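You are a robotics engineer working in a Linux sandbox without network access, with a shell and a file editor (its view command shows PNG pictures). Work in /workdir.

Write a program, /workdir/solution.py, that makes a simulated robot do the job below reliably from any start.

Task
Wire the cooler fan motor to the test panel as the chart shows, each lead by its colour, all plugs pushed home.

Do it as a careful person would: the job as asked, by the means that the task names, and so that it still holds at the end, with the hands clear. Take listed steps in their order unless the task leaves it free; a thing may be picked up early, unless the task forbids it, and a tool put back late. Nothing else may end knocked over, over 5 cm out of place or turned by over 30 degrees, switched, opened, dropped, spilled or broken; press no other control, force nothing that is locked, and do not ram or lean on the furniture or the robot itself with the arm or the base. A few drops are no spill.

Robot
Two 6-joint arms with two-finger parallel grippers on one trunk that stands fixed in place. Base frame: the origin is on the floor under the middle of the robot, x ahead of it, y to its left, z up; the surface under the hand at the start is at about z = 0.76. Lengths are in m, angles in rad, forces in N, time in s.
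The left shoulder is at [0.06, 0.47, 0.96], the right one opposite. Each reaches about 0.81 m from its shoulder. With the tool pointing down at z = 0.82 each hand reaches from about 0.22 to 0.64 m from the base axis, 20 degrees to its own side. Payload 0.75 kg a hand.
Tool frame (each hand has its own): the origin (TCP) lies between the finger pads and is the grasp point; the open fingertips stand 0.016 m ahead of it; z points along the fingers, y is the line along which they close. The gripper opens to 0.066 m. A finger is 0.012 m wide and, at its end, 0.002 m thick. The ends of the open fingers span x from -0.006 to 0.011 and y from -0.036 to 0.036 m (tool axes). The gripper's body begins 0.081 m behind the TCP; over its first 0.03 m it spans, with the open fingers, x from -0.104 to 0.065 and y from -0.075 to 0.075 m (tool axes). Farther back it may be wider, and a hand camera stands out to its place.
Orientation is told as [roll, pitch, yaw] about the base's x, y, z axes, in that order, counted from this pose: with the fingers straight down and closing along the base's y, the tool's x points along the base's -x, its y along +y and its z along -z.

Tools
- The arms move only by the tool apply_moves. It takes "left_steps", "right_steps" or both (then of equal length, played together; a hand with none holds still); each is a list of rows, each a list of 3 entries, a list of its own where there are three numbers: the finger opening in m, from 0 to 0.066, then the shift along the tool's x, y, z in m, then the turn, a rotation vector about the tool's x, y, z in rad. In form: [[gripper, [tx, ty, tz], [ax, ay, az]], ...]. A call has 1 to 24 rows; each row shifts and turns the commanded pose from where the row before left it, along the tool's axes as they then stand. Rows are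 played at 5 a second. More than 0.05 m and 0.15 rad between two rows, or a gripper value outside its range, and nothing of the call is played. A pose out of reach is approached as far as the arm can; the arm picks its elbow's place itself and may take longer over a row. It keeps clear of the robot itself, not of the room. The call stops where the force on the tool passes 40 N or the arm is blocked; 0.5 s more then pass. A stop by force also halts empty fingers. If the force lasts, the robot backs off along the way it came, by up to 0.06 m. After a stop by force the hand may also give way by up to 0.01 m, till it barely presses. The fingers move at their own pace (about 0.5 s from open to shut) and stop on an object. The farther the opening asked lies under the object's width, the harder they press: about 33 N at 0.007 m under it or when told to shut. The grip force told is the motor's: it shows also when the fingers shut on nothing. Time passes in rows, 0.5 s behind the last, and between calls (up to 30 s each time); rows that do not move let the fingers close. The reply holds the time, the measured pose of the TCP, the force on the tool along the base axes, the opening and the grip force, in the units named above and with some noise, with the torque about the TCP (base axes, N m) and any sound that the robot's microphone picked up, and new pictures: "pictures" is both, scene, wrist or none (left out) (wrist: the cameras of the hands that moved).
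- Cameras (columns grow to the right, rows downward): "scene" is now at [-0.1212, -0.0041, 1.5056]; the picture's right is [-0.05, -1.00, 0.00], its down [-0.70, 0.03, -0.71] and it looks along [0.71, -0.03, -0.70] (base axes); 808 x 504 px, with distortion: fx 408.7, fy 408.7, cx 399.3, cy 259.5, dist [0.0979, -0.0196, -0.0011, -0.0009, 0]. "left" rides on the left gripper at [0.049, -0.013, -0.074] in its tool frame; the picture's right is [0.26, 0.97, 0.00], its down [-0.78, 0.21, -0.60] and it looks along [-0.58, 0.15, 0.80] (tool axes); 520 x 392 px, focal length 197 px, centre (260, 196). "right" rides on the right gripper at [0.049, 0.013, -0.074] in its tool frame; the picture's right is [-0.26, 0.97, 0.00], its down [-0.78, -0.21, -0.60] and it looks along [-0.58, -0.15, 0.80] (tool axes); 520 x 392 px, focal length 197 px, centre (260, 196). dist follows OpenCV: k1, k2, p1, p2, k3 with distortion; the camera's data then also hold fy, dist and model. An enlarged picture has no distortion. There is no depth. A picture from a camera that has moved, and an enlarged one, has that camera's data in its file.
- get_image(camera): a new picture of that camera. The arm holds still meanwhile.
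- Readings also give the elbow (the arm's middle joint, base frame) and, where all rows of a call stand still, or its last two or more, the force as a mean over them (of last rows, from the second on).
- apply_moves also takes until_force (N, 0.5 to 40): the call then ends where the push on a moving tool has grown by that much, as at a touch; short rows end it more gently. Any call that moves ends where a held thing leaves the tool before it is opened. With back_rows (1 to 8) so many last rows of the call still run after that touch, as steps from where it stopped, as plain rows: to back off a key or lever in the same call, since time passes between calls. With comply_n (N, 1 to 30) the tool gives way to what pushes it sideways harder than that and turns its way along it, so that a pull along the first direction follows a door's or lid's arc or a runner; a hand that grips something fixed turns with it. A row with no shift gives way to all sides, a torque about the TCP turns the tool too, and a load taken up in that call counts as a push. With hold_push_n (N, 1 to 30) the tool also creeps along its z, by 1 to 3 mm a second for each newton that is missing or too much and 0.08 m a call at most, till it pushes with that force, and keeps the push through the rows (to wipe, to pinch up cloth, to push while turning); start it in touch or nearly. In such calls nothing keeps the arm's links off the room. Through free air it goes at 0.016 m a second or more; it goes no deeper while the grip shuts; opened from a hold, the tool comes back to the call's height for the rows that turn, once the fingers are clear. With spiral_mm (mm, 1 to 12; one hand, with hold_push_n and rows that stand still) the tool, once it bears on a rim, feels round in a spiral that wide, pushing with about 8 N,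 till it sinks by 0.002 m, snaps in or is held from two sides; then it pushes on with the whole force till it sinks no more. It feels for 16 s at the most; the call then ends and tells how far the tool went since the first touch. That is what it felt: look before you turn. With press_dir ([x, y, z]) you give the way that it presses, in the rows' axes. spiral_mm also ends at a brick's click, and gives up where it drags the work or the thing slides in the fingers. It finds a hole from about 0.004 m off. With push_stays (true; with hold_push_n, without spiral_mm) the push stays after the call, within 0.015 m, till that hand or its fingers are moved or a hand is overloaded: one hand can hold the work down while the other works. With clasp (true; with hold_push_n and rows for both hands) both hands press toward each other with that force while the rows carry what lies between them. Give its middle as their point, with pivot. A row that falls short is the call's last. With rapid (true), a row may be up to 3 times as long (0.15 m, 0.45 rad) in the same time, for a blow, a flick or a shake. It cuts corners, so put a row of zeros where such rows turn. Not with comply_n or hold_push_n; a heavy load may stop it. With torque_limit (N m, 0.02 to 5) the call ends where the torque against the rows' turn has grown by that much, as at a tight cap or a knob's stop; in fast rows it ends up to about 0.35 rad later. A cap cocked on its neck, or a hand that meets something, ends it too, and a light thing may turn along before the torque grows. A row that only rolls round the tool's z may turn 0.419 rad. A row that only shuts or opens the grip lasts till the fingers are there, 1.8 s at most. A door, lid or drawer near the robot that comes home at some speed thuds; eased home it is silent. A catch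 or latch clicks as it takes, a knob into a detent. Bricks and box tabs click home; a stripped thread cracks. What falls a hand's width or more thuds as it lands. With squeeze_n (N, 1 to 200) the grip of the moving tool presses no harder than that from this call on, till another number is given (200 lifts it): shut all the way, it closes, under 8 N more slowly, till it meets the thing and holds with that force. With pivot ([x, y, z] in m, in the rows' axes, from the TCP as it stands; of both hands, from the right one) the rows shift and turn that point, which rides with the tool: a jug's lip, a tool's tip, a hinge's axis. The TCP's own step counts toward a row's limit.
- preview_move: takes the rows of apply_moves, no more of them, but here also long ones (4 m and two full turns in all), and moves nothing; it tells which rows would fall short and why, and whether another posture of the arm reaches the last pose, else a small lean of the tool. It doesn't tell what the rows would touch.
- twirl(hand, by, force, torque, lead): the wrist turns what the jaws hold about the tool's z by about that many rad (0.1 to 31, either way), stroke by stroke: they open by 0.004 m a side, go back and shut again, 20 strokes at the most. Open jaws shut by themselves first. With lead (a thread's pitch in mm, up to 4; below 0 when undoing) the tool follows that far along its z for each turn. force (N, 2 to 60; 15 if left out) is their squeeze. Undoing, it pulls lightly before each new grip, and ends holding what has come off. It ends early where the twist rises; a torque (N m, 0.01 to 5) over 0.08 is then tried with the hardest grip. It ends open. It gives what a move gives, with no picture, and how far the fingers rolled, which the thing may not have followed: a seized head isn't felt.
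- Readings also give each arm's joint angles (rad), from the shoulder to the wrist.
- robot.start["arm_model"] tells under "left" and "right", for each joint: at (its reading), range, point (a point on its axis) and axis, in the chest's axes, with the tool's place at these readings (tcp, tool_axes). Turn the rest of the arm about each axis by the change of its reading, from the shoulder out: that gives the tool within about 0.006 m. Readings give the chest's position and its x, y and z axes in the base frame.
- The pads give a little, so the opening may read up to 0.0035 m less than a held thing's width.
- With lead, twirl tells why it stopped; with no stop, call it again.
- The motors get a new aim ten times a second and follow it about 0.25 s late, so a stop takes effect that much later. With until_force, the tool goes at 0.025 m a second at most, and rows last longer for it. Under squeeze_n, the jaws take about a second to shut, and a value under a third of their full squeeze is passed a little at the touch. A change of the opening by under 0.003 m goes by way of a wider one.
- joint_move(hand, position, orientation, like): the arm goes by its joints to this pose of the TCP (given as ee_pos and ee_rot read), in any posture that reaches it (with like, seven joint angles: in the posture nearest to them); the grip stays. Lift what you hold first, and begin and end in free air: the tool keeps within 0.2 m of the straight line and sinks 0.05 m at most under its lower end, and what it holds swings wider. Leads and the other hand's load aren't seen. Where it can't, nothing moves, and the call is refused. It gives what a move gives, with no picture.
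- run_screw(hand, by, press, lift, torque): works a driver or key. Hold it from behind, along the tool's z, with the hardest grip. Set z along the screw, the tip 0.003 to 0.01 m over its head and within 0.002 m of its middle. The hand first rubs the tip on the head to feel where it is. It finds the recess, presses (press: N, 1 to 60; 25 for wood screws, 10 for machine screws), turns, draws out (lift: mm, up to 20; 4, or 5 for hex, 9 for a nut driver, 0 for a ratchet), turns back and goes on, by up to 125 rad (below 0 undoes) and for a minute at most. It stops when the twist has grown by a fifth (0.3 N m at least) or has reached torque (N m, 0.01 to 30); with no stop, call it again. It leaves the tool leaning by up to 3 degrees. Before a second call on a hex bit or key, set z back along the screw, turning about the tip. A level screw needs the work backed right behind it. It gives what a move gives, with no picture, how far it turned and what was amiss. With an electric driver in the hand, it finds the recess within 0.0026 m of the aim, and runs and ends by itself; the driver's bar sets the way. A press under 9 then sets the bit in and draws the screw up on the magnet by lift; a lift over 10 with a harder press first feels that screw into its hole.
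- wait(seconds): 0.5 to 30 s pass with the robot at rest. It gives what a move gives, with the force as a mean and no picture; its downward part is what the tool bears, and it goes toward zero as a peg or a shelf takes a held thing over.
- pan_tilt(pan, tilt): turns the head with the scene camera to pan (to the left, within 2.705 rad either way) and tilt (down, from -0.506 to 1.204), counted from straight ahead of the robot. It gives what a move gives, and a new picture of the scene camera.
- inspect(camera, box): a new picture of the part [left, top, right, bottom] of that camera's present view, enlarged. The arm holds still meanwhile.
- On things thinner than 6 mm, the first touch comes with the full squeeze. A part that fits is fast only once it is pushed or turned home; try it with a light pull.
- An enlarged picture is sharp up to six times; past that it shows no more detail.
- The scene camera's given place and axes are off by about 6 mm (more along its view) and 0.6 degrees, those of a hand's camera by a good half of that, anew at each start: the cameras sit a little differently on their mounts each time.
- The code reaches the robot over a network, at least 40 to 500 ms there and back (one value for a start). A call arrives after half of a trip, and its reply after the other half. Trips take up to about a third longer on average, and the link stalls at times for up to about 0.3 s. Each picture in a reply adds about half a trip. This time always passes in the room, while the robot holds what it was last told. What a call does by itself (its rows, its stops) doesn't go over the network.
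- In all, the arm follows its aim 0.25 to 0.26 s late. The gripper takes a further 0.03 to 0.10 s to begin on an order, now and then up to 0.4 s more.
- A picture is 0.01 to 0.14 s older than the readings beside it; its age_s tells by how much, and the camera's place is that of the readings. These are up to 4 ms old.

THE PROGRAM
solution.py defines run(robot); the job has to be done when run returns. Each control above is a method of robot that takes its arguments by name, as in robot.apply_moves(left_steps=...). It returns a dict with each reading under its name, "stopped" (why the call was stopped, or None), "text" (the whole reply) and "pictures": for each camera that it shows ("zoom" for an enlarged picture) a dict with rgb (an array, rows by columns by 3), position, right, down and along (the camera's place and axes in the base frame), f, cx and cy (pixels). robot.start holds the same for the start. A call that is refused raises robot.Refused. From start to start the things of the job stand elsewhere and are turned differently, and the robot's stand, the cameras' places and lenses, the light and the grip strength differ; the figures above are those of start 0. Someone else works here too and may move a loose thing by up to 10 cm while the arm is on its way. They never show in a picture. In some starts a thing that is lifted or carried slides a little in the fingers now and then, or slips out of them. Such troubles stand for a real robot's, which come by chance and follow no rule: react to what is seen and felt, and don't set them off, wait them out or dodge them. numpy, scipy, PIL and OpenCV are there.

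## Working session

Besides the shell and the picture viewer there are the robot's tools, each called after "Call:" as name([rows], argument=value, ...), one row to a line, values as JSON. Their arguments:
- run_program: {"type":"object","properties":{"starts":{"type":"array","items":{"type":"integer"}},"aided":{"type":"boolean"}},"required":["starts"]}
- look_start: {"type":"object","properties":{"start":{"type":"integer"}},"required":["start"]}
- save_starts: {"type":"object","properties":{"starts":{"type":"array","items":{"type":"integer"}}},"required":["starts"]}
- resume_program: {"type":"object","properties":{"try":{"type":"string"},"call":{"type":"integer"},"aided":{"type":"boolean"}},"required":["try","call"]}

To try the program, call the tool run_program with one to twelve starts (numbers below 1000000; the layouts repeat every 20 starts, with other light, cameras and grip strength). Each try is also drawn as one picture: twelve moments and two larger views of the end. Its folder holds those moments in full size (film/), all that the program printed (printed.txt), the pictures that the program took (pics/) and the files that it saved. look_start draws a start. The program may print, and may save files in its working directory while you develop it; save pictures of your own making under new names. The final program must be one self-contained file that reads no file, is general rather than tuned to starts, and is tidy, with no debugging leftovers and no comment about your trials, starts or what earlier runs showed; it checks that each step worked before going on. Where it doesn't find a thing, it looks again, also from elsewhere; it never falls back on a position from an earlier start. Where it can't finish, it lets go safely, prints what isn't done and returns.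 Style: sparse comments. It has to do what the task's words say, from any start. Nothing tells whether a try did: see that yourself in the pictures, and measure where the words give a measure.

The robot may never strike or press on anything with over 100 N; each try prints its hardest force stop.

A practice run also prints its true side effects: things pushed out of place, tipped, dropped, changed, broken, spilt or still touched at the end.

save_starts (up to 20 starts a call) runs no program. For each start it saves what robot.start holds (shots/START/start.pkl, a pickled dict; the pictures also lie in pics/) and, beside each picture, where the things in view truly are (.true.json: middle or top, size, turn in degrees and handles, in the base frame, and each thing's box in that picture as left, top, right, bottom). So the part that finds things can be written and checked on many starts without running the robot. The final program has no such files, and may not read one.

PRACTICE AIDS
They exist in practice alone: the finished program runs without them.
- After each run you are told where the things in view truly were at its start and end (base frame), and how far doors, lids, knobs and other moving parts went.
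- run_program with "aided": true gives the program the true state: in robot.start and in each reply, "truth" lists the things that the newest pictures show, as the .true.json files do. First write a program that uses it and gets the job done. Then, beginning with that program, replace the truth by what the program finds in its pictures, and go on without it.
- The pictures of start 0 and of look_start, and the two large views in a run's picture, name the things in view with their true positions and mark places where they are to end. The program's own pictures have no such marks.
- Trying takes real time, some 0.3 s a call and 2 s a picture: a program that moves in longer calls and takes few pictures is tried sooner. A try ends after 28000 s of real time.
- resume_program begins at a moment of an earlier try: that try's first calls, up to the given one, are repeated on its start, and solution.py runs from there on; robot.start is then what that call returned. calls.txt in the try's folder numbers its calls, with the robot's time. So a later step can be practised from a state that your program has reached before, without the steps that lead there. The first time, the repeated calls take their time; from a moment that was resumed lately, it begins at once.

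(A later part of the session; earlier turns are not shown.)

```bash
cd /workdir && cat src/a_base.py src/b_vision.py
```

```text
"""Wires the cooler fan motor to the test panel with four banana leads."""
from collections import namedtuple
from itertools import combinations, product

import cv2
import numpy as np
from scipy.spatial.transform import Rotation

# Leads in working order: the two sockets of each, and its length between the plugs.
CHART = {'yellow': ('RUN', 'OUT'), 'blue': ('START', '2.5 uF'), 'black': ('N', 'COM'), 'red': ('IN', 'L')}
LENGTH = {'yellow': 0.47, 'blue': 0.39, 'red': 0.29, 'black': 0.32}
ROWS = {'panel': (('N', '4 uF', '2.5 uF', 'OUT', 'IN', 'L'), 0.042), 'motor': (('RUN', 'START', 'COM'), 0.040)}
OWNER = {name: unit for unit, (names, _) in ROWS.items() for name in names}
COLOUR = {name: colour for colour, names in CHART.items() for name in names}
PARTNER = {name: other for names in CHART.values() for name, other in (names, names[::-1])}

TABLE, SOCKET_Z, DISC = 0.76, 0.802, 0.0075
FLANK = 0.585  # the arms keep within the robot's own half width, clear of walls
# A plug, measured from the middle of its body.
RADIUS, HALF, TIP, BOOT = 0.00585, 0.0148, 0.0293, 0.024
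HANDS = ('left', 'right')
SIDE = {'left': 1, 'right': -1}
EYE = {hand: np.array([0.049, -0.013 * SIDE[hand], -0.074]) for hand in HANDS}
UP = np.array([0.0, 0.0, 1.0])
DOWNWARD = np.diag([-1.0, 1.0, -1.0])

Plug = namedtuple('Plug', 'centre axis score')


class Setback(Exception):
    """A step did not work; the job goes on from a new look."""


def norm(v):
    return np.linalg.norm(v, axis=-1)


def unit(v):
    return v / np.maximum(norm(v), 1e-12)[..., None]


def ramp(v, low, high):
    return np.clip((v - low) / (high - low), 0, 1)


def spin(vector):
    vector = np.asarray(vector, float)
    return Rotation.from_rotvec(vector.reshape(-1, 3)).as_matrix().reshape(vector.shape + (3,))


def unspin(matrix):
    return Rotation.from_matrix(matrix.reshape(-1, 3, 3)).as_rotvec().reshape(matrix.shape[:-1])


def flip(matrix):
    return np.swapaxes(matrix, -1, -2)


def apply(matrix, v):
    return (matrix @ np.asarray(v)[..., None])[..., 0]


def heading(yaw):
    return np.stack([np.cos(yaw), np.sin(yaw), np.zeros_like(yaw)], -1)


def bearing(v):
    return np.arctan2(v[..., 1], v[..., 0])


def stance(yaw, tilt, roll=0.0):
    """Tool axes with the fingers leaning by tilt toward yaw, then rolled about that heading."""
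    return (spin(np.multiply.outer(yaw, UP)) @ spin(np.multiply.outer(roll, [1.0, 0, 0]))
            @ spin(np.multiply.outer(tilt, [0, -1.0, 0])) @ DOWNWARD)


def between(a, b):
    """The least rotation that takes direction a to direction b."""
    across = np.cross(a, b)
    return spin(unit(across) * np.arctan2(norm(across), np.sum(a * b, -1))[..., None])


class Arm:
    """Kinematics of one arm; every method takes batches."""
    JOINTS = [0, 1, 3, 4, 5, 6]

    def __init__(self, start, hand):
        model = start['arm_model'][hand]
        chest = np.array(start['chest position'])
        self.at, self.range, self.point, self.axis = (
            np.array(model[key], float)[self.JOINTS] for key in ('at', 'range', 'point', 'axis'))
        self.point += chest
        self.axis = unit(self.axis)
        self.tcp = np.array(model['tcp']) + chest
        self.axes = Rotation.from_matrix(np.array(model['tool_axes']).T).as_matrix()
        self.shoulder, elbow, wrist = self.point[[1, 2, 4]]
        upper, fore = elbow - self.shoulder, wrist - elbow
        self.upper, self.fore, self.hand = norm(upper), norm(fore), norm(self.tcp - wrist)
        self.azimuth = bearing(wrist - self.shoulder)
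        self.slopes = [np.arctan2(v[2], v @ heading(self.azimuth)) for v in (upper, fore)]

    def forward(self, q):
        """TCP, tool axes, and each joint's point and axis."""
        turns = spin(self.axis * (q - self.at)[..., None])
        rot, shift = np.broadcast_to(np.eye(3), q.shape[:-1] + (3, 3)), 0.0
        points, axes = [], []
        for j in range(6):
            points.append(rot @ self.point[j] + shift)
            axes.append(rot @ self.axis[j])
            rot = rot @ turns[..., j, :, :]
            shift = points[-1] - rot @ self.point[j]
        return rot @ self.tcp + shift, rot @ self.axes, np.stack(points, -2), np.stack(axes, -2)

    def pose(self, q):
        return self.forward(q)[:2]

    def jacobian(self, q):
        p, _, points, axes = self.forward(q)
        return flip(np.concatenate([np.cross(axes, p[..., None, :] - points), axes], -1))

    def inverse(self, p, rot, branch=1):
        """Joint angles with the wrist bent to the side given by branch (1 or -1)."""
        v = p - self.hand * rot[..., 2] - self.shoulder
        far, rise = norm(v), np.arctan2(v[..., 2], norm(v[..., :2]))
        a, b = self.upper, self.fore
        upper = rise + np.arccos(np.clip((a * a + far ** 2 - b * b) / (2 * a * far), -1, 1)) - self.slopes[0]
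        fore = rise - np.arccos(np.clip((b * b + far ** 2 - a * a) / (2 * b * far), -1, 1)) - self.slopes[1]
        q = np.zeros(v.shape[:-1] + (6,))
        q[..., :3] = self.at[:3] + np.stack([self.axis[0, 2] * (bearing(v) - self.azimuth), -upper, upper - fore], -1)
        _, straight, _, axes = self.forward(q)
        basis = np.stack([axes[..., 3, :], axes[..., 4, :], np.cross(axes[..., 3, :], axes[..., 4, :])], -1)
        m = flip(basis) @ rot @ flip(straight) @ basis
        q[..., 3] = np.arctan2(branch * m[..., 1, 0], -branch * m[..., 2, 0])
        q[..., 4] = branch * np.arctan2(np.hypot(m[..., 1, 0], m[..., 2, 0]), m[..., 0, 0])
        q[..., 5] = np.arctan2(branch * m[..., 0, 1], branch * m[..., 0, 2])
        return q

    def nearest(self, p, rot, like):
        options = np.array([self.inverse(p, rot, branch) for branch in (1, -1)])
        options[..., [3, 5]] += 2 * np.pi * np.round((like - options)[..., [3, 5]] / (2 * np.pi))
        return np.where((norm(options[0] - like) <= norm(options[1] - like))[..., None], options[0], options[1])

    def through(self, points, q):
        """Keeps the wrist angles of q and solves the first three joints for these TCP points."""
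        q = q.copy()
        for _ in range(7):
            jac = self.jacobian(q)[..., :3, :3]
            step = apply(flip(jac) @ np.linalg.inv(jac @ flip(jac) + 1e-4 * np.eye(3)), points - self.pose(q)[0])
            q[..., :3] += np.clip(step, -0.4, 0.4)
        return q

    def bend(self, q):
        return q[..., 2] - self.at[2] + self.slopes[0] - self.slopes[1]

    def slack(self, q):
        """How far, in rad, the joints are from their stops and the elbow from straight."""
        stops = np.minimum(q - self.range[:, 0], self.range[:, 1] - q).min(-1)
        return np.minimum(stops, self.bend(q) - 0.3)

    def loads(self, q):
        """Relative gravity torques at the joints."""
        p, _, points, axes = self.forward(q)
        masses = np.stack([points[..., 2, :], points[..., 4, :], (p + points[..., 4, :]) / 2], -2)
        weights = np.array([[0, 0, 0], [0.8, 0.6, 0.9], [0, 1.2, 1.8], [0, 0, 8], [0, 0, 8], [0, 0, 0]])
        levers = weights @ masses - weights.sum(1)[:, None] * points
        return np.sum(axes * np.cross(levers, -UP), -1)


class View:
    """A picture with its camera; hand and q tell the arm that it rides on."""

    def __init__(self, picture, hand=None, q=None, opening=0.0):
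        self.hand, self.q, self.opening, self.tool = hand, q, opening, None
        self.image = picture['rgb'].astype(np.float32)
        self.f, self.middle = picture['f'], np.array([picture['cx'], picture['cy']])
        axes = Rotation.from_matrix(np.array([picture[key] for key in ('right', 'down', 'along')])).as_matrix()
        self.told = self.place, self.axes = np.array(picture['position'], float), axes
        self.masks = {}

    def project(self, points, pose=None):
        place, axes = pose or (self.place, self.axes)
        v = (points - place[..., None, :] if pose else points - place) @ flip(axes)
        return self.middle + self.f * v[..., :2] / np.maximum(v[..., 2:], 1e-3)

    def at_height(self, pixels, z):
        rays = np.concatenate([(pixels - self.middle) / self.f, np.ones(pixels.shape[:-1] + (1,))], -1) @ self.axes
        return self.place + rays * (z - self.place[2]) / np.minimum(rays[..., 2:], -1e-3)

    def shows(self, pixels, border=0):
        return np.all((pixels >= border) & (pixels <= np.array(self.image.shape[1::-1]) - 1 - border), -1)

    def scale(self, point):
        """Pixels per metre at a point."""
        return self.f / max((point - self.place) @ self.axes[2], 0.01)

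    def behind_fingers(self, points, margin=0.0, flare=0.2):
        if self.hand is None:
            return np.zeros(points.shape[:-1], bool)
        p, rot = self.tool
        eye, local = (self.place - p) @ rot, (points - p) @ rot
        share = np.linspace(0.04, 0.105, 27) / norm(local - eye)[..., None]
        x, y, z = np.moveaxis(eye + np.minimum(share, 1)[..., None] * (local - eye)[..., None, :], -1, 0)
        return np.any((np.abs(y) > max(self.opening / 2, RADIUS + 0.0001) - margin) & (z < 0.017 + margin)
                      & (np.abs(x - 0.002) < 0.007 + margin + flare * (0.016 - z)), -1)

    def mask(self, colour):
        if colour not in self.masks:
            self.masks[colour] = likeness(cv2.GaussianBlur(self.image, (0, 0), 0.7), colour)
        return self.masks[colour]


class World:
    """Kalman filter over the errors of the cameras and arms and the poses of motor and panel."""
    WANDER = np.array([0.002, 0.002, 0.002, 0.004, 0.004, 0.004])

    def __init__(self, arms):
        self.arms = arms
        spreads = {'scene': [0.006] * 3 + [0.011] * 3, 'panel': [0.1, 0.1, 0.3], 'motor': [0.1, 0.1, 0.3]}
        for hand in HANDS:
            spreads[hand, 'offset'] = [0.015] * 3 + [0.035] * 3
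            spreads[hand, 'flex'] = [1e-6] + [0.008] * 4 + [1e-6]
            spreads[hand, 'wander'] = self.WANDER
            spreads[hand, 'mount'] = [0.0035] * 3 + [0.005] * 3
        ends = np.cumsum([len(s) for s in spreads.values()])
        self.part = {key: slice(end - len(s), end) for (key, s), end in zip(spreads.items(), ends)}
        self.cov = np.diag(np.concatenate(list(spreads.values())) ** 2)
        self.x = np.zeros(len(self.cov))
        self.last = {hand: arm.at for hand, arm in arms.items()}

    def memory(self, hand, q):
        return np.exp(-norm(q - self.last[hand]) / 0.4)

    def error(self, hand, q, x=None):
        """True joint angles less the readings q."""
        x = self.x if x is None else x
        offset, flex, wander = (x[..., self.part[hand, key]] for key in ('offset', 'flex', 'wander'))
        return offset + flex * self.arms[hand].loads(q) + wander * self.memory(hand, q)[..., None]

    def tool(self, hand, q, x=None):
        return self.arms[hand].pose(q + self.error(hand, q, x))

    def camera(self, view, x):
        place, axes = view.told
        if view.hand is None:
            shift = x[..., self.part['scene']]
            return place + shift[..., :3], axes @ flip(spin(shift[..., 3:]))
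        mount = x[..., self.part[view.hand, 'mount']]
        p0, rot0 = self.arms[view.hand].pose(view.q)
        p, rot = self.tool(view.hand, view.q, x)
        return p + apply(rot, (place - p0) @ rot0 + mount[..., :3]), axes @ rot0 @ flip(rot @ spin(mount[..., 3:]))

    def settle(self, view):
        view.place, view.axes = self.camera(view, self.x)
        if view.hand:
            view.tool = self.tool(view.hand, view.q)
        return view

    def frame(self, name):
        """Middle of the socket row, the direction into its face, and the direction to the left."""
        x, y, yaw = self.x[self.part[OWNER.get(name, name)]]
        return np.array([x, y, SOCKET_Z]), heading(yaw), heading(yaw + np.pi / 2)

    def socket(self, name, x=None):
        pose = (self.x if x is None else x)[..., self.part[OWNER[name]]]
        names, pitch = ROWS[OWNER[name]]
        along = pitch * ((len(names) - 1) / 2 - names.index(name))
        return pose * [1, 1, 0] + SOCKET_Z * UP + along * heading(pose[..., 2] + np.pi / 2)

    def loosen(self, name, spread):
        part = self.part[name]
        self.cov[part, part] += np.diag(np.square(spread))

    def reset(self, name, pose):
        part = self.part[name]
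        self.x[part] = pose
        self.cov[part], self.cov[:, part] = 0, 0
        self.loosen(name, [0.012, 0.012, 0.05])

    def arrive(self, hand, q):
        """What the arm's model misses at one posture fades as the arm moves on."""
        keep, part = self.memory(hand, q), self.part[hand, 'wander']
        self.x[part] *= keep
        self.cov[part] *= keep
        self.cov[:, part] *= keep
        self.loosen((hand, 'wander'), self.WANDER * np.sqrt(1 - keep ** 2))
        self.last[hand] = q

    def pixels(self, view, names):
        def predict(x):
            points = np.stack([self.socket(name, x) for name in names], -2)
            return view.project(points, self.camera(view, x)).reshape(len(x), -1)
        return predict

    @staticmethod
    def linearise(predict, x):
        values = predict(np.vstack([x, x + 1e-6 * np.eye(len(x))]))
        return values[0], (values[1:] - values[0]).T / 1e-6

    def update(self, predict, seen, noise):
        x = self.x
        for _ in range(4):
            value, jac = self.linearise(predict, x)
            gain = self.cov @ jac.T @ np.linalg.inv(jac @ self.cov @ jac.T + noise ** 2 * np.eye(len(value)))
            x = self.x + gain @ (seen - value + jac @ (x - self.x))
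        self.x, self.cov = x, self.cov - gain @ jac @ self.cov
        self.cov = (self.cov + self.cov.T) / 2

    def learn(self, view, found, noise=0.0002):
        """Takes in sockets seen at these pixels."""
        if found:
            names = list(found)
            noise = max(0.3, noise * view.scale(self.socket(names[0])))
            self.update(self.pixels(view, names), np.ravel([found[name] for name in names]), noise)
            self.settle(view)

    def learn_mount(self, view, point, pixel):
        """Takes in a point of the hand, given in tool axes, seen at this pixel."""
        def predict(x):
            p, rot = self.tool(view.hand, view.q, x)
            return view.project((p + rot @ point)[:, None], self.camera(view, x))[:, 0]
        self.update(predict, pixel, 0.8)

    def match(self, view, blobs, names):
        """The largest consistent pairing of dark discs with these sockets."""
        if not len(blobs) or not names:
            return {}
        mean, jac = self.linearise(self.pixels(view, names), self.x)
        scales = np.array([view.scale(self.socket(name)) for name in names])
        cov = jac @ self.cov @ jac.T + np.diag(np.repeat(np.maximum(0.6, 0.0005 * scales), 2) ** 2)
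        sized = np.abs(np.log(blobs[:, 2] / (2 * DISC * scales[:, None]))) < 0.33
        rows = np.arange(2 * len(names)).reshape(-1, 2)

        def distances(mean, cov):
            gaps = blobs[:, :2] - mean.reshape(-1, 1, 2)
            inverse = np.linalg.inv(cov[rows[:, :, None], rows[:, None, :]])
< truncated lines 336-408 >
...(len(names) - 1) / 2 - names.index(socket)) for socket in free])
    best, best_score = (None, {}), 0
    for a, b, (i, j) in product(points, points, combinations(range(len(free)), 2)):
        step = (a - b) / (along[i] - along[j])
        if abs(norm(step) - 1) < 0.045 and step[1] > 0.6:
            middle = a - along[i] * step
            gaps = norm(middle + along[:, None, None] * step - points)
            score = np.sum(ramp(gaps.min(1), 0.003, 0)) - 5 * abs(norm(step) - 1)
            if score > best_score:
                found = {socket: blobs[gap.argmin(), :2] for socket, gap in zip(free, gaps) if gap.min() < 0.003}
                best, best_score = (np.array([*middle[:2], bearing(step) - np.pi / 2]), found), score
    return best


def edges(view, mask, pixels, normals, reach, width):
    """Along each outward normal: the offset in pixels at which the mask falls off, and how clearly."""
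    n, w = int(np.ceil(reach)), max(2, int(round(width)))
    offsets = np.arange(-n - w, n + w) + 0.5
    line = pixels[:, None] + offsets[:, None] * normals[:, None]
    sums = np.pad(np.cumsum(sample(mask, line), 1), ((0, 0), (1, 0)))
    steps = (2 * sums[:, w:-w] - sums[:, :-2 * w] - sums[:, 2 * w:]) / w
    best = np.argmax(steps - 0.2 * np.abs(np.arange(-n, n + 1)) / n, 1)
    strength = steps[np.arange(len(best)), best] * view.shows(pixels, 3)
    span = 3 if w > 2 else 2
    near = best[:, None] - n + np.arange(-span, span + 0.1, 0.5)
    colours = sample(view.image, pixels[:, None] + near[..., None] * normals[:, None])
    change = colours[:, :1] - colours[:, -1:]
    inside = np.clip(np.sum((colours - colours[:, -1:]) * change, -1) / (np.sum(change ** 2, -1) + 1), 0, 1)
    return best - n - span - 0.25 + 0.5 * inside.sum(1), strength


def fit_disc(view, centre, left, reach):
    """Fits the rim of a partly hidden socket near centre; gives its middle and the share of rim seen."""
    scale = view.scale(centre)
    grey = cv2.GaussianBlur(view.image.min(2), (0, 0), 0.7)
    plane = np.array([left, UP])
    angles = np.linspace(0, 2 * np.pi, 40, endpoint=False)
    ring = np.stack([np.cos(angles), np.sin(angles)], -1) @ plane
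    grid = np.arange(-reach, reach + 1e-6, 0.0005)
    places = centre + np.array(list(product(grid, grid))) @ plane
    light = np.percentile(sample(grey, view.project(places[::7, None] + 1.4 * DISC * ring)), 95)
    dark = ramp(grey, 0.85 * light, 0.45 * light).astype(np.float32)
    inner, deep, outer = (sample(dark, view.project(places[:, None] + k * DISC * ring)) for k in (0.87, 0.7, 1.14))
    centre = places[np.mean(np.maximum(np.minimum(inner, deep) - outer, 0), 1).argmax()]
    for search in (0.0012, 0.0008, 0.0006):
        pixels = view.project(centre + DISC * ring)
        tangents = np.roll(pixels, -1, 0) - np.roll(pixels, 1, 0)
        normals = unit(tangents[:, ::-1] * [1, -1])
        normals *= np.sign(np.sum(normals * (pixels - view.project(centre)), -1))[:, None]
        offsets, strength = edges(view, dark, pixels, normals, max(2, search * scale), 0.0006 * scale)
        weights = (strength > 0.4) / (1 + (offsets / max(1, search * scale / 2)) ** 2)
        jac = normals @ (view.project(centre + 1e-5 * plane) - view.project(centre)).T / 1e-5
        centre = centre + np.linalg.solve(jac.T * weights @ jac + 1e6 * np.eye(2), jac.T * weights @ offsets) @ plane
    return centre, np.mean((strength > 0.4) & (np.abs(offsets) < max(1, 0.0004 * scale)))


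def outline(view, centre, axis):
    """Points on a plug's silhouette, and for each a second point that gives the contour's direction."""
    eye = view.place - centre
    ahead = eye @ axis
    toward = unit(eye - ahead * axis)
    across = np.cross(axis, toward)
    graze = np.arccos(min(0.9, RADIUS / (eye @ toward)))
    stations = []
    for sign in (1, -1):
        stations += [(s, RADIUS, sign * graze, 1e-4, 0, 0) for s in np.linspace(-0.013, 0.0135, 14)]
        stations += [(-HALF - k * (BOOT - HALF), 0.004 - 0.0014 * k, sign * graze, 1e-4, 1.65e-5, 0)
                     for k in np.linspace(0.3, 0.9, 5)]
        hidden_end = sign * ahead < HALF
        arc = np.linspace(-0.9, 0.9, 15) * graze if hidden_end else np.pi + np.linspace(-0.9, 0.9, 15) * (np.pi - graze)
        stations += [(sign * HALF, RADIUS - 0.0003, angle, 0, 0, 0.02) for angle in arc]
    stations = np.array(stations)

    def place(s, r, angle):
        return centre + s[:, None] * axis + r[:, None] * (np.cos(angle)[:, None] * toward + np.sin(angle)[:, None] * across)

    points, beside = place(*stations[:, :3].T), place(*(stations[:, :3] + stations[:, 3:]).T)
    circle = np.linspace(0, 2 * np.pi, 16)
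    pixels, clear = view.project(points), np.ones(len(points), bool)
    for rings, own in (([(-HALF, RADIUS), (HALF, RADIUS)], stations[:, 1] > 0.005),
                       ([(-HALF, 0.0042), (-BOOT, 0.003), (-0.034, 0.003)], stations[:, 1] < 0.005),
                       ([(HALF, 0.002), (TIP, 0.002)], np.full(len(points), ahead < HALF))):
        hull = cv2.convexHull(view.project(np.vstack([place(s + 0 * circle, r + 0 * circle, circle)
                                                      for s, r in rings])).astype(np.float32))
        clear &= own | np.array([cv2.pointPolygonTest(hull, (float(u), float(v)), True) < -1 for u, v in pixels])
    inward = centre + np.clip(stations[:, :1], -BOOT, HALF) * np.where(stations[:, 5:] > 0, 0.5, 1) * axis
    return points[clear], beside[clear], inward[clear]


def fit_plug(view, colour, start, frame, spread):
    """Fits a plug's silhouette. spread holds how far it may lie from start: along the three rows of
    frame (the first is its axis), and in turn toward the other two."""
    centre, axis = start.centre, start.axis
    scale = view.scale(centre)
    prior = np.diag(1 / np.square(spread))
    state = np.zeros(5)
    for search in (0.005, 0.004, 0.003, 0.002, 0.0012, 0.0008, 0.0008):
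        points, beside, inward = outline(view, centre, axis)
        seen = ~view.behind_fingers(points, flare=0 if colour in ('grey', 'dark') else 0.1)
        points, beside, inward = points[seen], beside[seen], inward[seen]
        if len(points) < 8:
            return Plug(centre, axis, 0.0)
        pixels = view.project(points)
        normals = unit((view.project(beside) - pixels)[:, ::-1] * [1, -1])
        normals *= np.sign(np.sum(normals * (pixels - view.project(inward)), -1))[:, None]
        offsets, strength = edges(view, view.mask(colour), pixels, normals, max(2, search * scale), 0.0008 * scale)
        lever = ((points - centre) @ axis)[:, None]
        moves = [np.broadcast_to(row, points.shape) for row in frame] + [lever * row for row in frame[1:]]
        jac = np.stack([np.sum((view.project(points + 1e-5 * m) - pixels) * normals, -1) for m in moves], -1) / 1e-5
        noise, step = max(0.6, 0.25 * search * scale), np.zeros(5)
        for k in range(3):
            weights = ramp(strength, 0.2, 0.5) / (noise ** 2 * (1 + 3 * (k == 0)) + (offsets - jac @ step) ** 2)
            step = np.linalg.solve(jac.T * weights @ jac + prior, jac.T * weights @ offsets - prior @ state)
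        state += step
        centre, axis = start.centre + state[:3] @ frame, unit(start.axis + state[3:] @ frame[1:])
    return Plug(centre, axis, np.mean((strength > 0.3) & (np.abs(offsets - jac @ step) < max(1, 0.0004 * scale))))


def level_frame(axis):
    left = unit(np.cross(UP, axis))
    return np.array([axis, left, np.cross(axis, left)])


def patch(s, t):
    return np.array(list(product(s, t)), float) * 0.001


# Where a lying plug shows its colour and where it does not, in its own axes.
STENCIL = [(patch(np.arange(-12, 13, 4), (-4, -2, 0, 2, 4)), 1.0), (patch((-28, -25, -22, -19), (0,)), 0.3),
           (patch(np.arange(-12, 13, 4), (-10.5, 10.5)), -0.7), (patch((22, 25), (-4, 0, 4)), -0.6),
           (patch((-27, -24), (-7, 7)), -0.3)]


def lying_plugs(view, colour, low, high):
    """Plugs of this colour that lie on the table between the corners low and high, the clearest first."""
    z = TABLE + RADIUS
    xs, ys = (np.arange(a - 0.03, b + 0.03, 0.001) for a, b in zip(low[:2], high[:2]))
    grid = np.stack(np.meshgrid(xs, ys, z), -1)[:, :, 0]
    pixels = view.project(grid)
    top = sample(view.mask(colour), pixels) * view.shows(pixels).astype(np.float32)
    thick, wide = cv2.blur(top, (9, 9)), cv2.blur(top, (41, 41))
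    likely = (thick > 0.55) & (wide < 0.6) & np.all((grid[..., :2] > low[:2]) & (grid[..., :2] < high[:2]), -1)
    likely = likely[::2, ::2]
    likely[likely] = ~view.behind_fingers(grid[::2, ::2][likely], 0.003)
    cells = np.argwhere(likely)[:20000, ::-1] * 2.0
    if not len(cells):
        return []
    yaws = np.radians(np.arange(0, 360, 10))
    offsets = np.vstack([points for points, _ in STENCIL]) * 1000
    weights = np.concatenate([np.full(len(points), weight / len(points)) for points, weight in STENCIL])
    scores = np.array([sample(top, cells[:, None] + offsets @ spin(yaw * UP)[:2, :2].T) @ weights for yaw in yaws])
    plugs = []
    for _ in range(8):
        k, i = np.unravel_index(scores.argmax(), scores.shape)
        if scores[k, i] < 0.62:
            break
        guess = Plug(grid[int(cells[i, 1]), int(cells[i, 0])], heading(yaws[k]), scores[k, i])
        gaps = (cells - cells[i]) @ level_frame(guess.axis)[:2, :2].T
        scores[:, (np.abs(gaps[:, 0]) < 24) & (np.abs(gaps[:, 1]) < 8)] = 0
        plug = fit_plug(view, colour, guess, level_frame(guess.axis), [0.004, 0.004, 1e-5, 0.15, 0.01])
        if plug.score > 0.4:
            plugs.append(plug._replace(score=(plug.score + guess.score / 1.3) / 2))
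    return sorted(plugs, key=lambda plug: -plug.score)


def propped(view, colour, plug):
    """Fits a lying plug again, allowing for a stiff wire that holds its tail off the table."""
    fits, ray = [], plug.centre - view.place
    for dip in (0, 0.14, 0.28, 0.42, -0.14):
        axis = np.cos(dip) * unit(plug.axis * [1, 1, 0]) - np.sin(dip) * UP
        height = TABLE + max(RADIUS * np.cos(dip) + HALF * abs(np.sin(dip)), 0.002 + TIP * np.sin(dip))
        start = Plug(view.place + ray * (height - view.place[2]) / ray[2], axis, 0)
        fits.append(fit_plug(view, colour, start, level_frame(axis), [0.004, 0.004, 0.001, 0.15, 0.06 if dip else 0.02]))
    best = max(fits, key=lambda fit: fit.score - 0.25 * abs(fit.axis[2]))
    return best if best.score > plug.score + 0.06 else plug


def held_plug(view, colour, guess):
    """Finds the plug between the fingers; guess and result are in tool axes."""
    p, rot = view.tool
    looks = ('grey', 'dark') if colour == 'black' else (colour,)
    frame = np.array([guess.axis, [0, 1, 0], np.cross(guess.axis, [0, 1, 0])]) @ rot.T
    start = Plug(p + rot @ guess.centre, frame[0], 0)
    give = 0.025 if colour == 'black' else 0.07
    same = [fit_plug(view, look, start, frame, [0.003, 0.001, 0.002, 0.02, give]) for look in looks]
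    fits = [(fit.score + 0.08, fit) for fit in same]
    for slide, pitch, look in product((0, -0.005, 0.005, -0.011, 0.011), (0, -0.2, 0.2, -0.45, 0.45), looks):
        if max(fit.score for _, fit in fits) > 0.85:
            break
        axis = rot @ spin([0, pitch, 0]) @ guess.axis
        frame = np.array([axis, rot[:, 1], np.cross(axis, rot[:, 1])])
        start = Plug(p + rot @ guess.centre + slide * axis, axis, 0)
        fit = fit_plug(view, look, start, frame, [0.006, 0.001, 0.002, 0.02, 0.15])
        fits.append((fit.score - 0.1 * abs(pitch) - 3 * abs(slide), fit))
    best = max(fits, key=lambda pair: pair[0])[1]
    return Plug((best.centre - p) @ rot, best.axis @ rot, best.score)


def fingertip(views, side):
    """The corner of an open finger in tool axes, its pixel, and how clearly the views show it."""
    corner = np.array([0.0084, side * 0.0334, 0.016])
    p, rot = views[0].tool
    pixel, *ends = views[0].project(p + (corner + np.array([[0, 0, 0], [-5, 0, 0], [1, 2.3 * side, -5]]) / 1000) @ rot.T)
    ways = unit(ends - pixel)
    grid = pixel + np.array(list(product(np.arange(-25, 25.1, 0.5), repeat=2)))
    total = 0
    for view, (way, other) in product(views, (ways, ways[::-1])):
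        bright, out = np.log(view.image.max(2) + 20), 1.2 * unit(way * (way @ other) - other)
        line = grid[:, None] + np.arange(2.0, 14)[:, None] * way
        total = total + np.clip(sample(bright, line + out) - sample(bright, line - out), -0.3, 1).mean(1)
    return corner, grid[total.argmax()], total.max() / (2 * len(views))


class TableMap:
    """What the head camera shows of the table, as maps with cells of 2 mm."""
    CELL, LOW, HIGH = 0.002, np.array([0.12, -0.7]), np.array([0.8, 0.7])

    def __init__(self, views, hidden):
        self.view = views[0]
        xs, ys = (np.arange(a, b, self.CELL) for a, b in zip(self.LOW, self.HIGH))
        self.grid = np.stack(np.meshgrid(xs, ys, TABLE + 0.002, indexing='ij'), -1)[:, :, 0]
        self.leads = {colour: np.zeros(self.grid.shape[:2], bool) for colour in CHART}
        self.bare = np.zeros(self.grid.shape[:2], bool)
        for view in views:
            pixels = view.project(self.grid)
            shown = view.shows(pixels)
            top = sample(cv2.GaussianBlur(view.image, (0, 0), 1), pixels) + 5
            tint = np.log(top[..., :2] / top[..., 1:])
            wood = shown & (tint[..., 0] > 0.2) & (tint[..., 1] > 0)
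            if wood.any():
                usual, light = np.median(tint[wood], 0), np.median(top[wood][:, 0])
                self.bare |= shown & (norm(tint - usual) < 0.3) & (top[..., 0] > 0.45 * light)
            for colour in CHART:
                self.leads[colour] |= shown & (sample(view.mask(colour), pixels) > 0.5)
        disc = cv2.getStructuringElement(cv2.MORPH_ELLIPSE, (11, 11))
        solid = cv2.morphologyEx((~self.bare).astype(np.uint8), cv2.MORPH_OPEN, disc) > 0
        shade = cv2.resize(hidden(self.grid[2::5, 2::5], 0.012).astype(np.uint8), self.bare.shape[::-1]) > 0
        self.things = solid & ~shade & (self.grid[..., 0] > 0.24)
        for mask in self.leads.values():
            mask &= ~solid & ~shade

    def at(self, layer, points):
        cells = np.clip(np.round((points[..., :2] - self.LOW) / self.CELL).astype(int), 0, np.array(layer.shape) - 1)
        return layer[cells[..., 0], cells[..., 1]]

    def around(self, points):
        """The share of bare table on a ring round each point."""
        return self.at(self.bare, points[..., None, :] + 0.03 * heading(np.linspace(0, 6, 22))).mean(-1)

    def room(self, taken):
        return cv2.distanceTransform((~taken).astype(np.uint8), cv2.DIST_L2, 3) * self.CELL

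    def may_be_filled(self, points):
        """Whether something standing on the table could reach up to these points."""
        eye = self.view.place
        behind = eye + (points - eye) * (TABLE - eye[2]) / (points[..., 2:] - eye[2])
        return self.at(self.things, points) & self.at(self.things, behind) & self.at(self.things, (points + behind) / 2)
```

```bash
cd /workdir && sed -n 330,353p src/a_base.py && sed -n 1,60p src/b_vision.py && cat src/c_motion.py
```

```text
        sized = np.abs(np.log(blobs[:, 2] / (2 * DISC * scales[:, None]))) < 0.33
        rows = np.arange(2 * len(names)).reshape(-1, 2)

        def distances(mean, cov):
            gaps = blobs[:, :2] - mean.reshape(-1, 1, 2)
            inverse = np.linalg.inv(cov[rows[:, :, None], rows[:, None, :]])
            return np.where(sized, np.sum(gaps @ inverse * gaps, -1), np.inf)

        best, best_score = {}, 0
        for i, j in np.argwhere(distances(mean, cov) < 16):
            m, c, pairs, score = mean, cov, {}, 0
            while True:
                score += 1 - distances(m, c)[i, j] / 40
                pairs[i] = j
                gain = c[:, rows[i]] @ np.linalg.inv(c[np.ix_(rows[i], rows[i])])
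                m, c = m + gain @ (blobs[j, :2] - m[rows[i]]), c - gain @ c[rows[i]] + 1e-6 * np.eye(len(c))
                rest = distances(m, c)
                rest[list(pairs)] = rest[:, list(pairs.values())] = np.inf
                i, j = np.unravel_index(rest.argmin(), rest.shape)
                if rest[i, j] > 16:
                    break
            if score > best_score:
                best, best_score = pairs, score
        return {names[i]: blobs[j, :2] for i, j in best.items()}


def sample(image, pixels):
    flat = np.asarray(pixels, np.float32).reshape(-1, pixels.shape[-2], 2)
    values = cv2.remap(image, flat[..., 0], flat[..., 1], cv2.INTER_LINEAR, borderMode=cv2.BORDER_REPLICATE)
    return values.reshape(pixels.shape[:-1] + image.shape[2:])


def likeness(image, colour):
    """How much each pixel looks like a lead of this colour, from 0 to 1."""
    r, g, b = np.moveaxis(image, -1, 0)
    top = image.max(-1) + 8
    if colour == 'red':
        return ramp((r - 2 * g + b) / (r + g + b + 20), 0.17, 0.33) * ramp((r - b) / top, 0.15, 0.3)
    if colour == 'yellow':
        return ramp((np.minimum(r, g) - b) / (g + 8), 0.4, 0.58) * ramp(g / (r + 1), 0.45, 0.58)
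    if colour == 'blue':
        return ramp((b - r) / top, 0.15, 0.4)
    tint = (r - b) / (r + b + 25)
    if colour in ('grey', 'dark'):
        return ramp(np.abs(tint), 0.24, 0.12) * (ramp(top, 235, 105) if colour == 'grey' else ramp(top, 140, 65))
    r0, _, b0 = np.moveaxis(cv2.medianBlur(image.astype(np.uint8), 91).astype(np.float32), -1, 0)
    usual, shade = (r0 - b0) / (r0 + b0 + 25), r / (r0 + 1)
    dark = ramp(shade, 0.7, 0.45) * ramp(tint - usual / 2, 0.12, 0.04)
    shiny = ramp(shade, 1.3, 0.9) * ramp(tint - usual / 2, 0.03, -0.04) * ramp(usual, 0.1, 0.2)
    return np.maximum(dark, shiny) * ramp(tint, -0.25, -0.15)


def dark_discs(view):
    """Dark ellipses on a light ground, as rows of column, row and long diameter."""
    grey = cv2.GaussianBlur(view.image.mean(2), (0, 0), 0.6)
    ground = cv2.morphologyEx(grey, cv2.MORPH_CLOSE, np.ones((41, 41), np.uint8))
    found = []
    for level in (0.7, 0.55, 0.82, 0.9):
        dark = ((grey < level * ground) & (ground > 90)).astype(np.uint8)
        for outline in cv2.findContours(dark, cv2.RETR_CCOMP, cv2.CHAIN_APPROX_NONE)[0]:
            area = -cv2.contourArea(outline, True)
            if not 10 <= len(outline) <= 300 or area < 8:
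                continue
            centre, sizes, _ = cv2.fitEllipse(outline)
            solid = cv2.contourArea(cv2.convexHull(outline)) < 1.12 * area + 2
            if solid and min(sizes) > 1 and abs(4 * area / (np.pi * sizes[0] * sizes[1]) - 1) < 0.08:
                if all(np.hypot(centre[0] - u, centre[1] - v) > 3 for u, v, _ in found):
                    found.append((*centre, max(sizes) + 1))
    return np.array(found).reshape(-1, 3)


def find_row(view, blobs, name, free):
    """Searches the whole picture for a unit's row of free sockets; gives its pose and their pixels."""
    names, pitch = ROWS[name]
    points = view.at_height(blobs[:, :2], SOCKET_Z)
    keep = [i for i, p in enumerate(points)
            if norm(p[:2]) < 1 and abs(np.log(blobs[i, 2] / (2 * DISC * view.scale(p)))) < 0.2]
    blobs, points = blobs[keep], points[keep]
    along = np.array([pitch * ((len(names) - 1) / 2 - names.index(socket)) for socket in free])
    best, best_score = (None, {}), 0
    for a, b, (i, j) in product(points, points, combinations(range(len(free)), 2)):
        step = (a - b) / (along[i] - along[j])
        if abs(norm(step) - 1) < 0.045 and step[1] > 0.6:
            middle = a - along[i] * step


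def hand_spheres(opening):
    """The hand as rows of x, y, z, radius in tool axes; the first two are the fingertips."""
    half = opening / 2
    rows = [(0.002, s * (half + y), z, r) for y, z, r in
            ((0.001, 0.009, 0.007), (0.005, -0.014, 0.011), (0.018, -0.05, 0.021)) for s in (1, -1)]
    rows += [(x, y, -0.097, 0.017) for x in (-0.02, 0.012) for y in (-0.06, -0.02, 0.02, 0.06)]
    rows += [(-0.093, y, z, 0.013) for y in (-0.011, 0.011) for z in (-0.092, -0.114)]
    rows += [(-0.06, 0, -0.108, 0.025), (0.054, 0, -0.082, 0.012), (0, 0, -0.125, 0.036), (0, 0, -0.165, 0.033),
             (0, 0, -0.2, 0.038)]
    return np.array(rows)


def box_distance(points, low, high):
    gaps = np.maximum(np.subtract(low, points), np.subtract(points, high))
    return norm(np.maximum(gaps, 0)) + np.minimum(gaps.max(-1), 0)


def post_distance(points, centre, radius, top):
    gaps = np.stack([norm(points[..., :2] - centre) - radius, points[..., 2] - top], -1)
    return norm(np.maximum(gaps, 0)) + np.minimum(gaps.max(-1), 0)


def penalty(value, enough, weight=1.0):
    return weight * (np.maximum(enough - value, 0) / enough) ** 2


class Rig:
    """Moves the arms clear of the things on the table, and takes pictures."""
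    FRICTION = np.array([0.003, 0.010, 0.007, 0.003, 0.005, 0.004])
    STIFFNESS = np.array([65.0, 280, 280, 80, 150, 10])

    def __init__(self, robot):
        self.robot, self.state = robot, robot.start
        self.arms = {hand: Arm(robot.start, hand) for hand in HANDS}
        self.world = World(self.arms)
        self.lag = {hand: np.zeros(6) for hand in HANDS}
        self.opening = {hand: 0.066 for hand in HANDS}
        self.held = {hand: None for hand in HANDS}
        self.seated, self.heard = set(), []
        self.located, self.scene, self.views, self.table = False, None, [], None

    def joints(self, hand):
        arm, q = self.arms[hand], np.array(self.state[hand + '_joint angles'])[Arm.JOINTS]
        p, rot = arm.pose(q)
        read = Rotation.from_euler('xyz', self.state[hand + '_ee_rot']).as_matrix() @ DOWNWARD
        miss = np.r_[self.state[hand + '_ee_pos'] - p, unspin(read @ rot.T)]
        jac, weights = arm.jacobian(q), np.array([25.0] * 3 + [1.0] * 3)
        return q + np.linalg.solve(jac.T * weights @ jac + 0.1 * np.eye(6), jac.T * weights @ miss)

    def tool(self, hand):
        return self.world.tool(hand, self.joints(hand))

    def width(self, hand):
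        return self.state[hand + '_gripper_width']

    def solve(self, hand, p, rot):
        """The readings at which the tool truly stands at this pose."""
        q = self.arms[hand].inverse(p, rot)
        return q - self.world.error(hand, q)

    def body(self, hand, q, opening, held=None):
        p, rot, points, _ = self.arms[hand].forward(q)
        spheres = hand_spheres(opening)
        spheres[19, 1] = EYE[hand][1]
        if held:
            spheres = np.vstack([[[*(held.centre + s * held.axis), RADIUS] for s in (TIP - RADIUS, -HALF)], spheres])
        forearm = points[..., 4:5, :] + np.array([[0.2], [0.4], [0.6]]) * (points[..., 2:3, :] - points[..., 4:5, :])
        centres = np.concatenate([p[..., None, :] + spheres[:, :3] @ flip(rot), forearm], -2)
        return centres, np.r_[spheres[:, 3], [0.038] * 3]

    def distance(self, points, plugs=()):
        """From these points to the panel with its chart, the motor, and the plugs in the named sockets."""
        if not self.located:
            return points[..., 2] - 1.0
        found = []
        for name in ROWS:
            origin, inward, left = self.world.frame(name)
            local = (points - origin * [1, 1, 0]) @ np.array([inward, left, UP]).T
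            if name == 'panel':
                found.append(box_distance(local, [0, -0.135, 0], [0.125, 0.135, 0.834]))
                local[..., 0] -= 0.17 * (local[..., 2] - 0.834)
                found.append(box_distance(local, [0.04, -0.135, 0], [0.06, 0.135, 1.02]))
                found.append(box_distance(local, [0.04, -0.135, 0], [0.125, 0.135, 0.845]))
                found.append(box_distance(local, [0.04, -0.09, 0], [0.11, 0.09, 0.96]))
            else:
                found.append(box_distance(local, [0, -0.064, 0], [0.027, 0.064, 0.83]))
                found.append(box_distance(local, [0, -0.056, 0], [0.13, 0.056, 0.772]))
                found += [post_distance(local, [0.075, 0], r, top) for r, top in ((0.048, 0.888), (0.016, 0.9), (0.005, 0.926))]
        for name in plugs:
            inward, v = self.world.frame(name)[1], points - self.world.socket(name)
            found.append(norm(v - np.clip(v @ inward, -0.08, 0)[..., None] * inward) - RADIUS)
        return np.min(found, 0)

    def clearance(self, hand, q, opening, held=None, close=False, skip=None):
        """Least distance of the arm from everything, for the readings q; close is for work with the fingertips."""
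        centres, radii = self.body(hand, q + self.world.error(hand, q), opening, held)
        fingers = 6 if held else 4
        gaps = self.distance(centres, self.seated - {skip}) - radii
        gaps[..., :fingers] += 0.014 * close
        return np.minimum(gaps.min(-1), (centres[..., 2] - radii - TABLE)[..., fingers:].min(-1))

    def leeway(self, hand, q, opening):
        """How much nearer the arm may come to the robot's own platform, or go out past the robot's side."""
        centres, radii = self.body(hand, q, opening)
        platform = box_distance(centres, [-1, -1, 0], [0.153, 1, 0.815]) - radii - 0.032
        elbow = self.arms[hand].forward(q)[2][..., 2, 1]
        return np.minimum(np.minimum(platform, FLANK - np.abs(centres[..., 1]) - radii).min(-1), FLANK - np.abs(elbow) - 0.06)

    def strain(self, hand, q, opening, **options):
        """The cost of working in a posture; infinite where it cannot be taken."""
        slack, leeway = self.arms[hand].slack(q), self.leeway(hand, q, opening)
        clear = self.clearance(hand, q, opening, **options)
        cost = (penalty(clear, 0.022, 5) + penalty(leeway, 0.02, 3) + penalty(slack, 0.3, 1.5)
                + penalty(np.abs(q[..., 4]), 0.4, 3))
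        return np.where((slack > 0.05) & (leeway > 0.001) & (clear > 0.006), cost, np.inf)

    def softness(self, hand, q, direction):
        """How far the tool trails its command for each newton that it pushes in this direction."""
        return np.sum((direction @ self.arms[hand].jacobian(q)[..., :3, :]) ** 2 / self.STIFFNESS, -1)

    def rows(self, hand, path, pace):
        """Eased rows along a joint path, each leading by what the joints' friction holds back.
        At pace 0 they fill one call."""
        arm, start = self.arms[hand], self.joints(hand)
        p, rot = arm.pose(path)
        efforts = np.max([norm(np.diff(p, axis=0)) / 0.046, norm(unspin(flip(rot[:-1]) @ rot[1:])) / 0.14,
                          np.abs(np.diff(path, axis=0)).max(1) / 0.17], 0)
        marks = np.r_[0, np.cumsum(efforts + 1e-9)]
        count = int(1.5 * marks[-1] / pace) + 2 if pace else 24
        while True:
            t = np.arange(1, count + 1) / count
            aims = np.array([np.interp(marks[-1] * t * t * (3 - 2 * t), marks, column) for column in path.T]).T
            commands, lag = [start + self.lag[hand]], self.lag[hand]
            for aim, step in zip(aims, np.diff(np.vstack([start, aims]), axis=0)):
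                lag = lag + (self.FRICTION * np.sign(step) - lag) * np.minimum(1, np.abs(step) / 0.001)
                commands.append(aim + lag)
            p, rot = arm.pose(np.array(commands))
            shifts, turns = apply(flip(rot[:-1]), np.diff(p, axis=0)), unspin(flip(rot[:-1]) @ rot[1:])
            if norm(shifts).max() < 0.0495 and norm(turns).max() < 0.148:
                return [[self.opening[hand], s.tolist(), a.tolist()] for s, a in zip(shifts, turns)], commands[-1], lag
            count += 1

    def send(self, hand, rows, **options):
        try:
            self.state = self.robot.apply_moves(**{hand + '_steps': rows}, **options)
        except self.robot.Refused as refusal:
            raise Setback(f'a move was refused: {refusal}')
        self.heard += [sound for sound in ('snap', 'pop') if sound in str(self.state.get('heard'))]
        if self.held[hand] and self.width(hand) < 0.005:
            self.held[hand] = None
            raise Setback('the plug slipped out of the fingers')
        return self.state

    def follow(self, hand, path, pace=1.0, **options):
        """Plays a joint path; tells whether a touch that was asked for ended it."""
        start = self.joints(hand)
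        path = np.vstack([start, path])
        rows, command, lag = self.rows(hand, path, pace)
        if len(rows) > 24:
            fine = np.linspace(0, len(path) - 1, 2 * len(path) - 1)
            path = np.array([np.interp(fine, np.arange(len(path)), column) for column in path.T]).T
            half = len(path) // 2
            return self.follow(hand, path[1:half + 1], pace, **options) or self.follow(hand, path[half + 1:], pace, **options)
        reply = self.send(hand, rows, **options)
        end = self.joints(hand)
        if reply['stopped'] and 'until_force' in options:
            self.lag[hand] = lag
            return True
        astray = norm(self.arms[hand].pose(end)[0] - self.arms[hand].pose(path[-1])[0]) > 0.03
        if reply['stopped'] or astray:
            self.lag[hand] = np.zeros(6)
            raise Setback(f'the {hand} arm did not get through')
        tracked = np.clip(command - end, -1.6 * self.FRICTION, 1.6 * self.FRICTION)
        self.lag[hand] = np.where(np.abs(end - start) > 2.5 * self.FRICTION, lag, tracked)
        return False

    def line(self, hand, p, rot=None, pace=0.6, **options):
        """Takes the tool straight to a true pose."""
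        q = self.joints(hand)
        p0, rot0 = self.world.tool(hand, q)
        turn = np.zeros(3) if rot is None else unspin(rot @ rot0.T)
        path, true = [], q + self.world.error(hand, q)
        for t in np.linspace(0.125, 1, 8):
            true = self.arms[hand].nearest(p0 + t * (p - p0), spin(t * turn) @ rot0, true)
            q = true - self.world.error(hand, q)
            q = true - self.world.error(hand, q)
            path.append(q)
        if self.arms[hand].slack(np.array(path)).min() < min(0, self.arms[hand].slack(self.joints(hand)) - 0.02):
            raise Setback(f'the {hand} arm cannot reach there')
        return self.follow(hand, path, pace, **options)

    def glide(self, hand, goal, pace):
        """Takes the TCP straight to where it stands at the readings goal, while the wrist turns evenly."""
        arm, start, t = self.arms[hand], self.joints(hand), np.linspace(0, 1, 13)[1:, None]
        p0, p1 = arm.pose(np.array([start, goal]))[0]
        self.follow(hand, arm.through(p0 + t * (p1 - p0), start + t * (goal - start)), pace)

    def shift_aim(self, hand, change):
        """Moves the joints' aim by a small step, whether or not the joints can follow."""
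        aim = self.joints(hand) + self.lag[hand]
        (p0, p1), (rot0, rot1) = self.arms[hand].pose(np.array([aim, aim + change]))
        row = [self.opening[hand], (rot0.T @ (p1 - p0) / 2).tolist(), (unspin(rot0.T @ rot1) / 2).tolist()]
        reply = self.send(hand, [row, row])
        self.lag[hand] = (aim + change - self.joints(hand)) * (not reply['stopped'])
        return reply

    def travel(self, hand, goal, pace=1.0, opening=None, anchor=None, berth=0.04):
        """Takes the arm to the readings goal along the best of many arcs; anchor is where a held lead ends."""
        arm, start, held = self.arms[hand], self.joints(hand), self.held[hand]
        if opening is not None:
            self.opening[hand] = opening
        width = max(self.opening[hand], self.width(hand))
        p0, p1 = arm.pose(np.array([start, goal]))[0]
        t = np.linspace(0, 1, 25)[:, None]
        blend = np.hstack([(1 - t) ** 3, 3 * t * (1 - t) ** 2, 3 * t * t * (1 - t), t ** 3])

        def shortfall(gaps):
            ends = np.minimum(gaps[:, :1] + 0.3 * t.T, gaps[:, -1:] + 0.3 * (1 - t.T))
            return np.maximum(np.minimum(berth, ends) - gaps, 0).max(1)

        def best(lifts, backs, outs, timings):
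            points, shares = [], []
            for lift, back, out, timing in product(lifts, backs, outs, timings):
                offset = np.array([-back, SIDE[hand] * out, lift])
                controls = np.array([p0, p0 + 0.15 * (p1 - p0) + offset, p1 - 0.15 * (p1 - p0) + offset, p1])
                if lift:
                    controls[1:3, 2] = np.maximum(controls[1:3, 2], max(p0[2], p1[2]))
                points.append(blend @ controls)
                shares.append(t ** timing if timing >= 1 else 1 - (1 - t) ** (1 / timing))
            points, guess = np.array(points), start + t * (goal - start) + 0 * np.array(shares)
            guess[..., 3:] = (start + np.array(shares) * (goal - start))[..., 3:]
            paths = arm.through(points, guess)
            clear, leeway = self.clearance(hand, paths, width, held), self.leeway(hand, paths, width)
            short = shortfall(clear)
            if held:
                short += 0.5 * shortfall(self.distance(points * [1, 1, 0] + (TABLE + 0.02) * UP))
            if anchor is not None:
                far = norm(points - anchor)
                short += 0.3 * (far.max(1) - far[:, [0, -1]].max(1))
            faults = (np.maximum(np.minimum(0.01, leeway[:, [0, -1]].min(1) - 0.001) - leeway.min(1), 0)
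                      + norm(arm.pose(paths)[0] - points).max(1) + 0.1 * np.maximum(-arm.slack(paths).min(1), 0))
            cost = (norm(np.diff(points, axis=1)).sum(1) + 0.1 * norm(np.diff(paths, axis=1)).sum(1) + 20 * short
                    + 600 * short ** 2 + 100 * faults)
            return paths[cost.argmin()], (short + faults)[cost.argmin()]

        path, fault = best((0, 0.04), (0, 0.05), (0,), (1,))
        if fault > 0.004:
            path, fault = best((0, 0.05, 0.12, 0.22), (0, 0.07, 0.16), (0, 0.1, 0.22), (0.4, 1, 2.5))
        self.follow(hand, path[1:], pace)

    def grip(self, hand, opening):
        self.opening[hand] = opening
        if opening > 0:
            self.held[hand] = None
        self.send(hand, [[opening, [0, 0, 0], [0, 0, 0]]])

    def rest(self, hand):
        return self.solve(hand, np.array([0.29, 0.44 * SIDE[hand], 1.1]), DOWNWARD)

    def park(self, hand):
        if norm(self.joints(hand) - self.rest(hand)) > 0.15:
            self.travel(hand, self.rest(hand))

    def glance(self, hand):
        q = self.joints(hand)
        self.world.arrive(hand, q)
        return self.world.settle(View(self.robot.get_image(camera=hand)['pictures'][hand], hand, q, self.width(hand)))

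    def zoom(self, hand, point, power):
        """An enlarged picture from a hand's camera, centred near a point."""
        q, first = self.joints(hand), self.robot.start['pictures'][hand]
        self.world.arrive(hand, q)
        p, rot = self.world.tool(hand, q)
        p0, rot0 = self.arms[hand].pose(self.arms[hand].at)
        place = p0 + rot0 @ ((point - p) @ rot - self.world.x[self.world.part[hand, 'mount']][:3])
        box = zoom_box(View(first).project(place), first, power)
        return self.world.settle(View(self.robot.inspect(camera=hand, box=box)['pictures']['zoom'], hand, q, self.width(hand)))


def zoom_box(pixel, picture, power):
    size = np.array(picture['rgb'].shape[1::-1])
    half = size / (2 * power)
    middle = np.clip(pixel, half, size - half)
    return [int(round(v)) for v in (*(middle - half), *(middle + half))]
```

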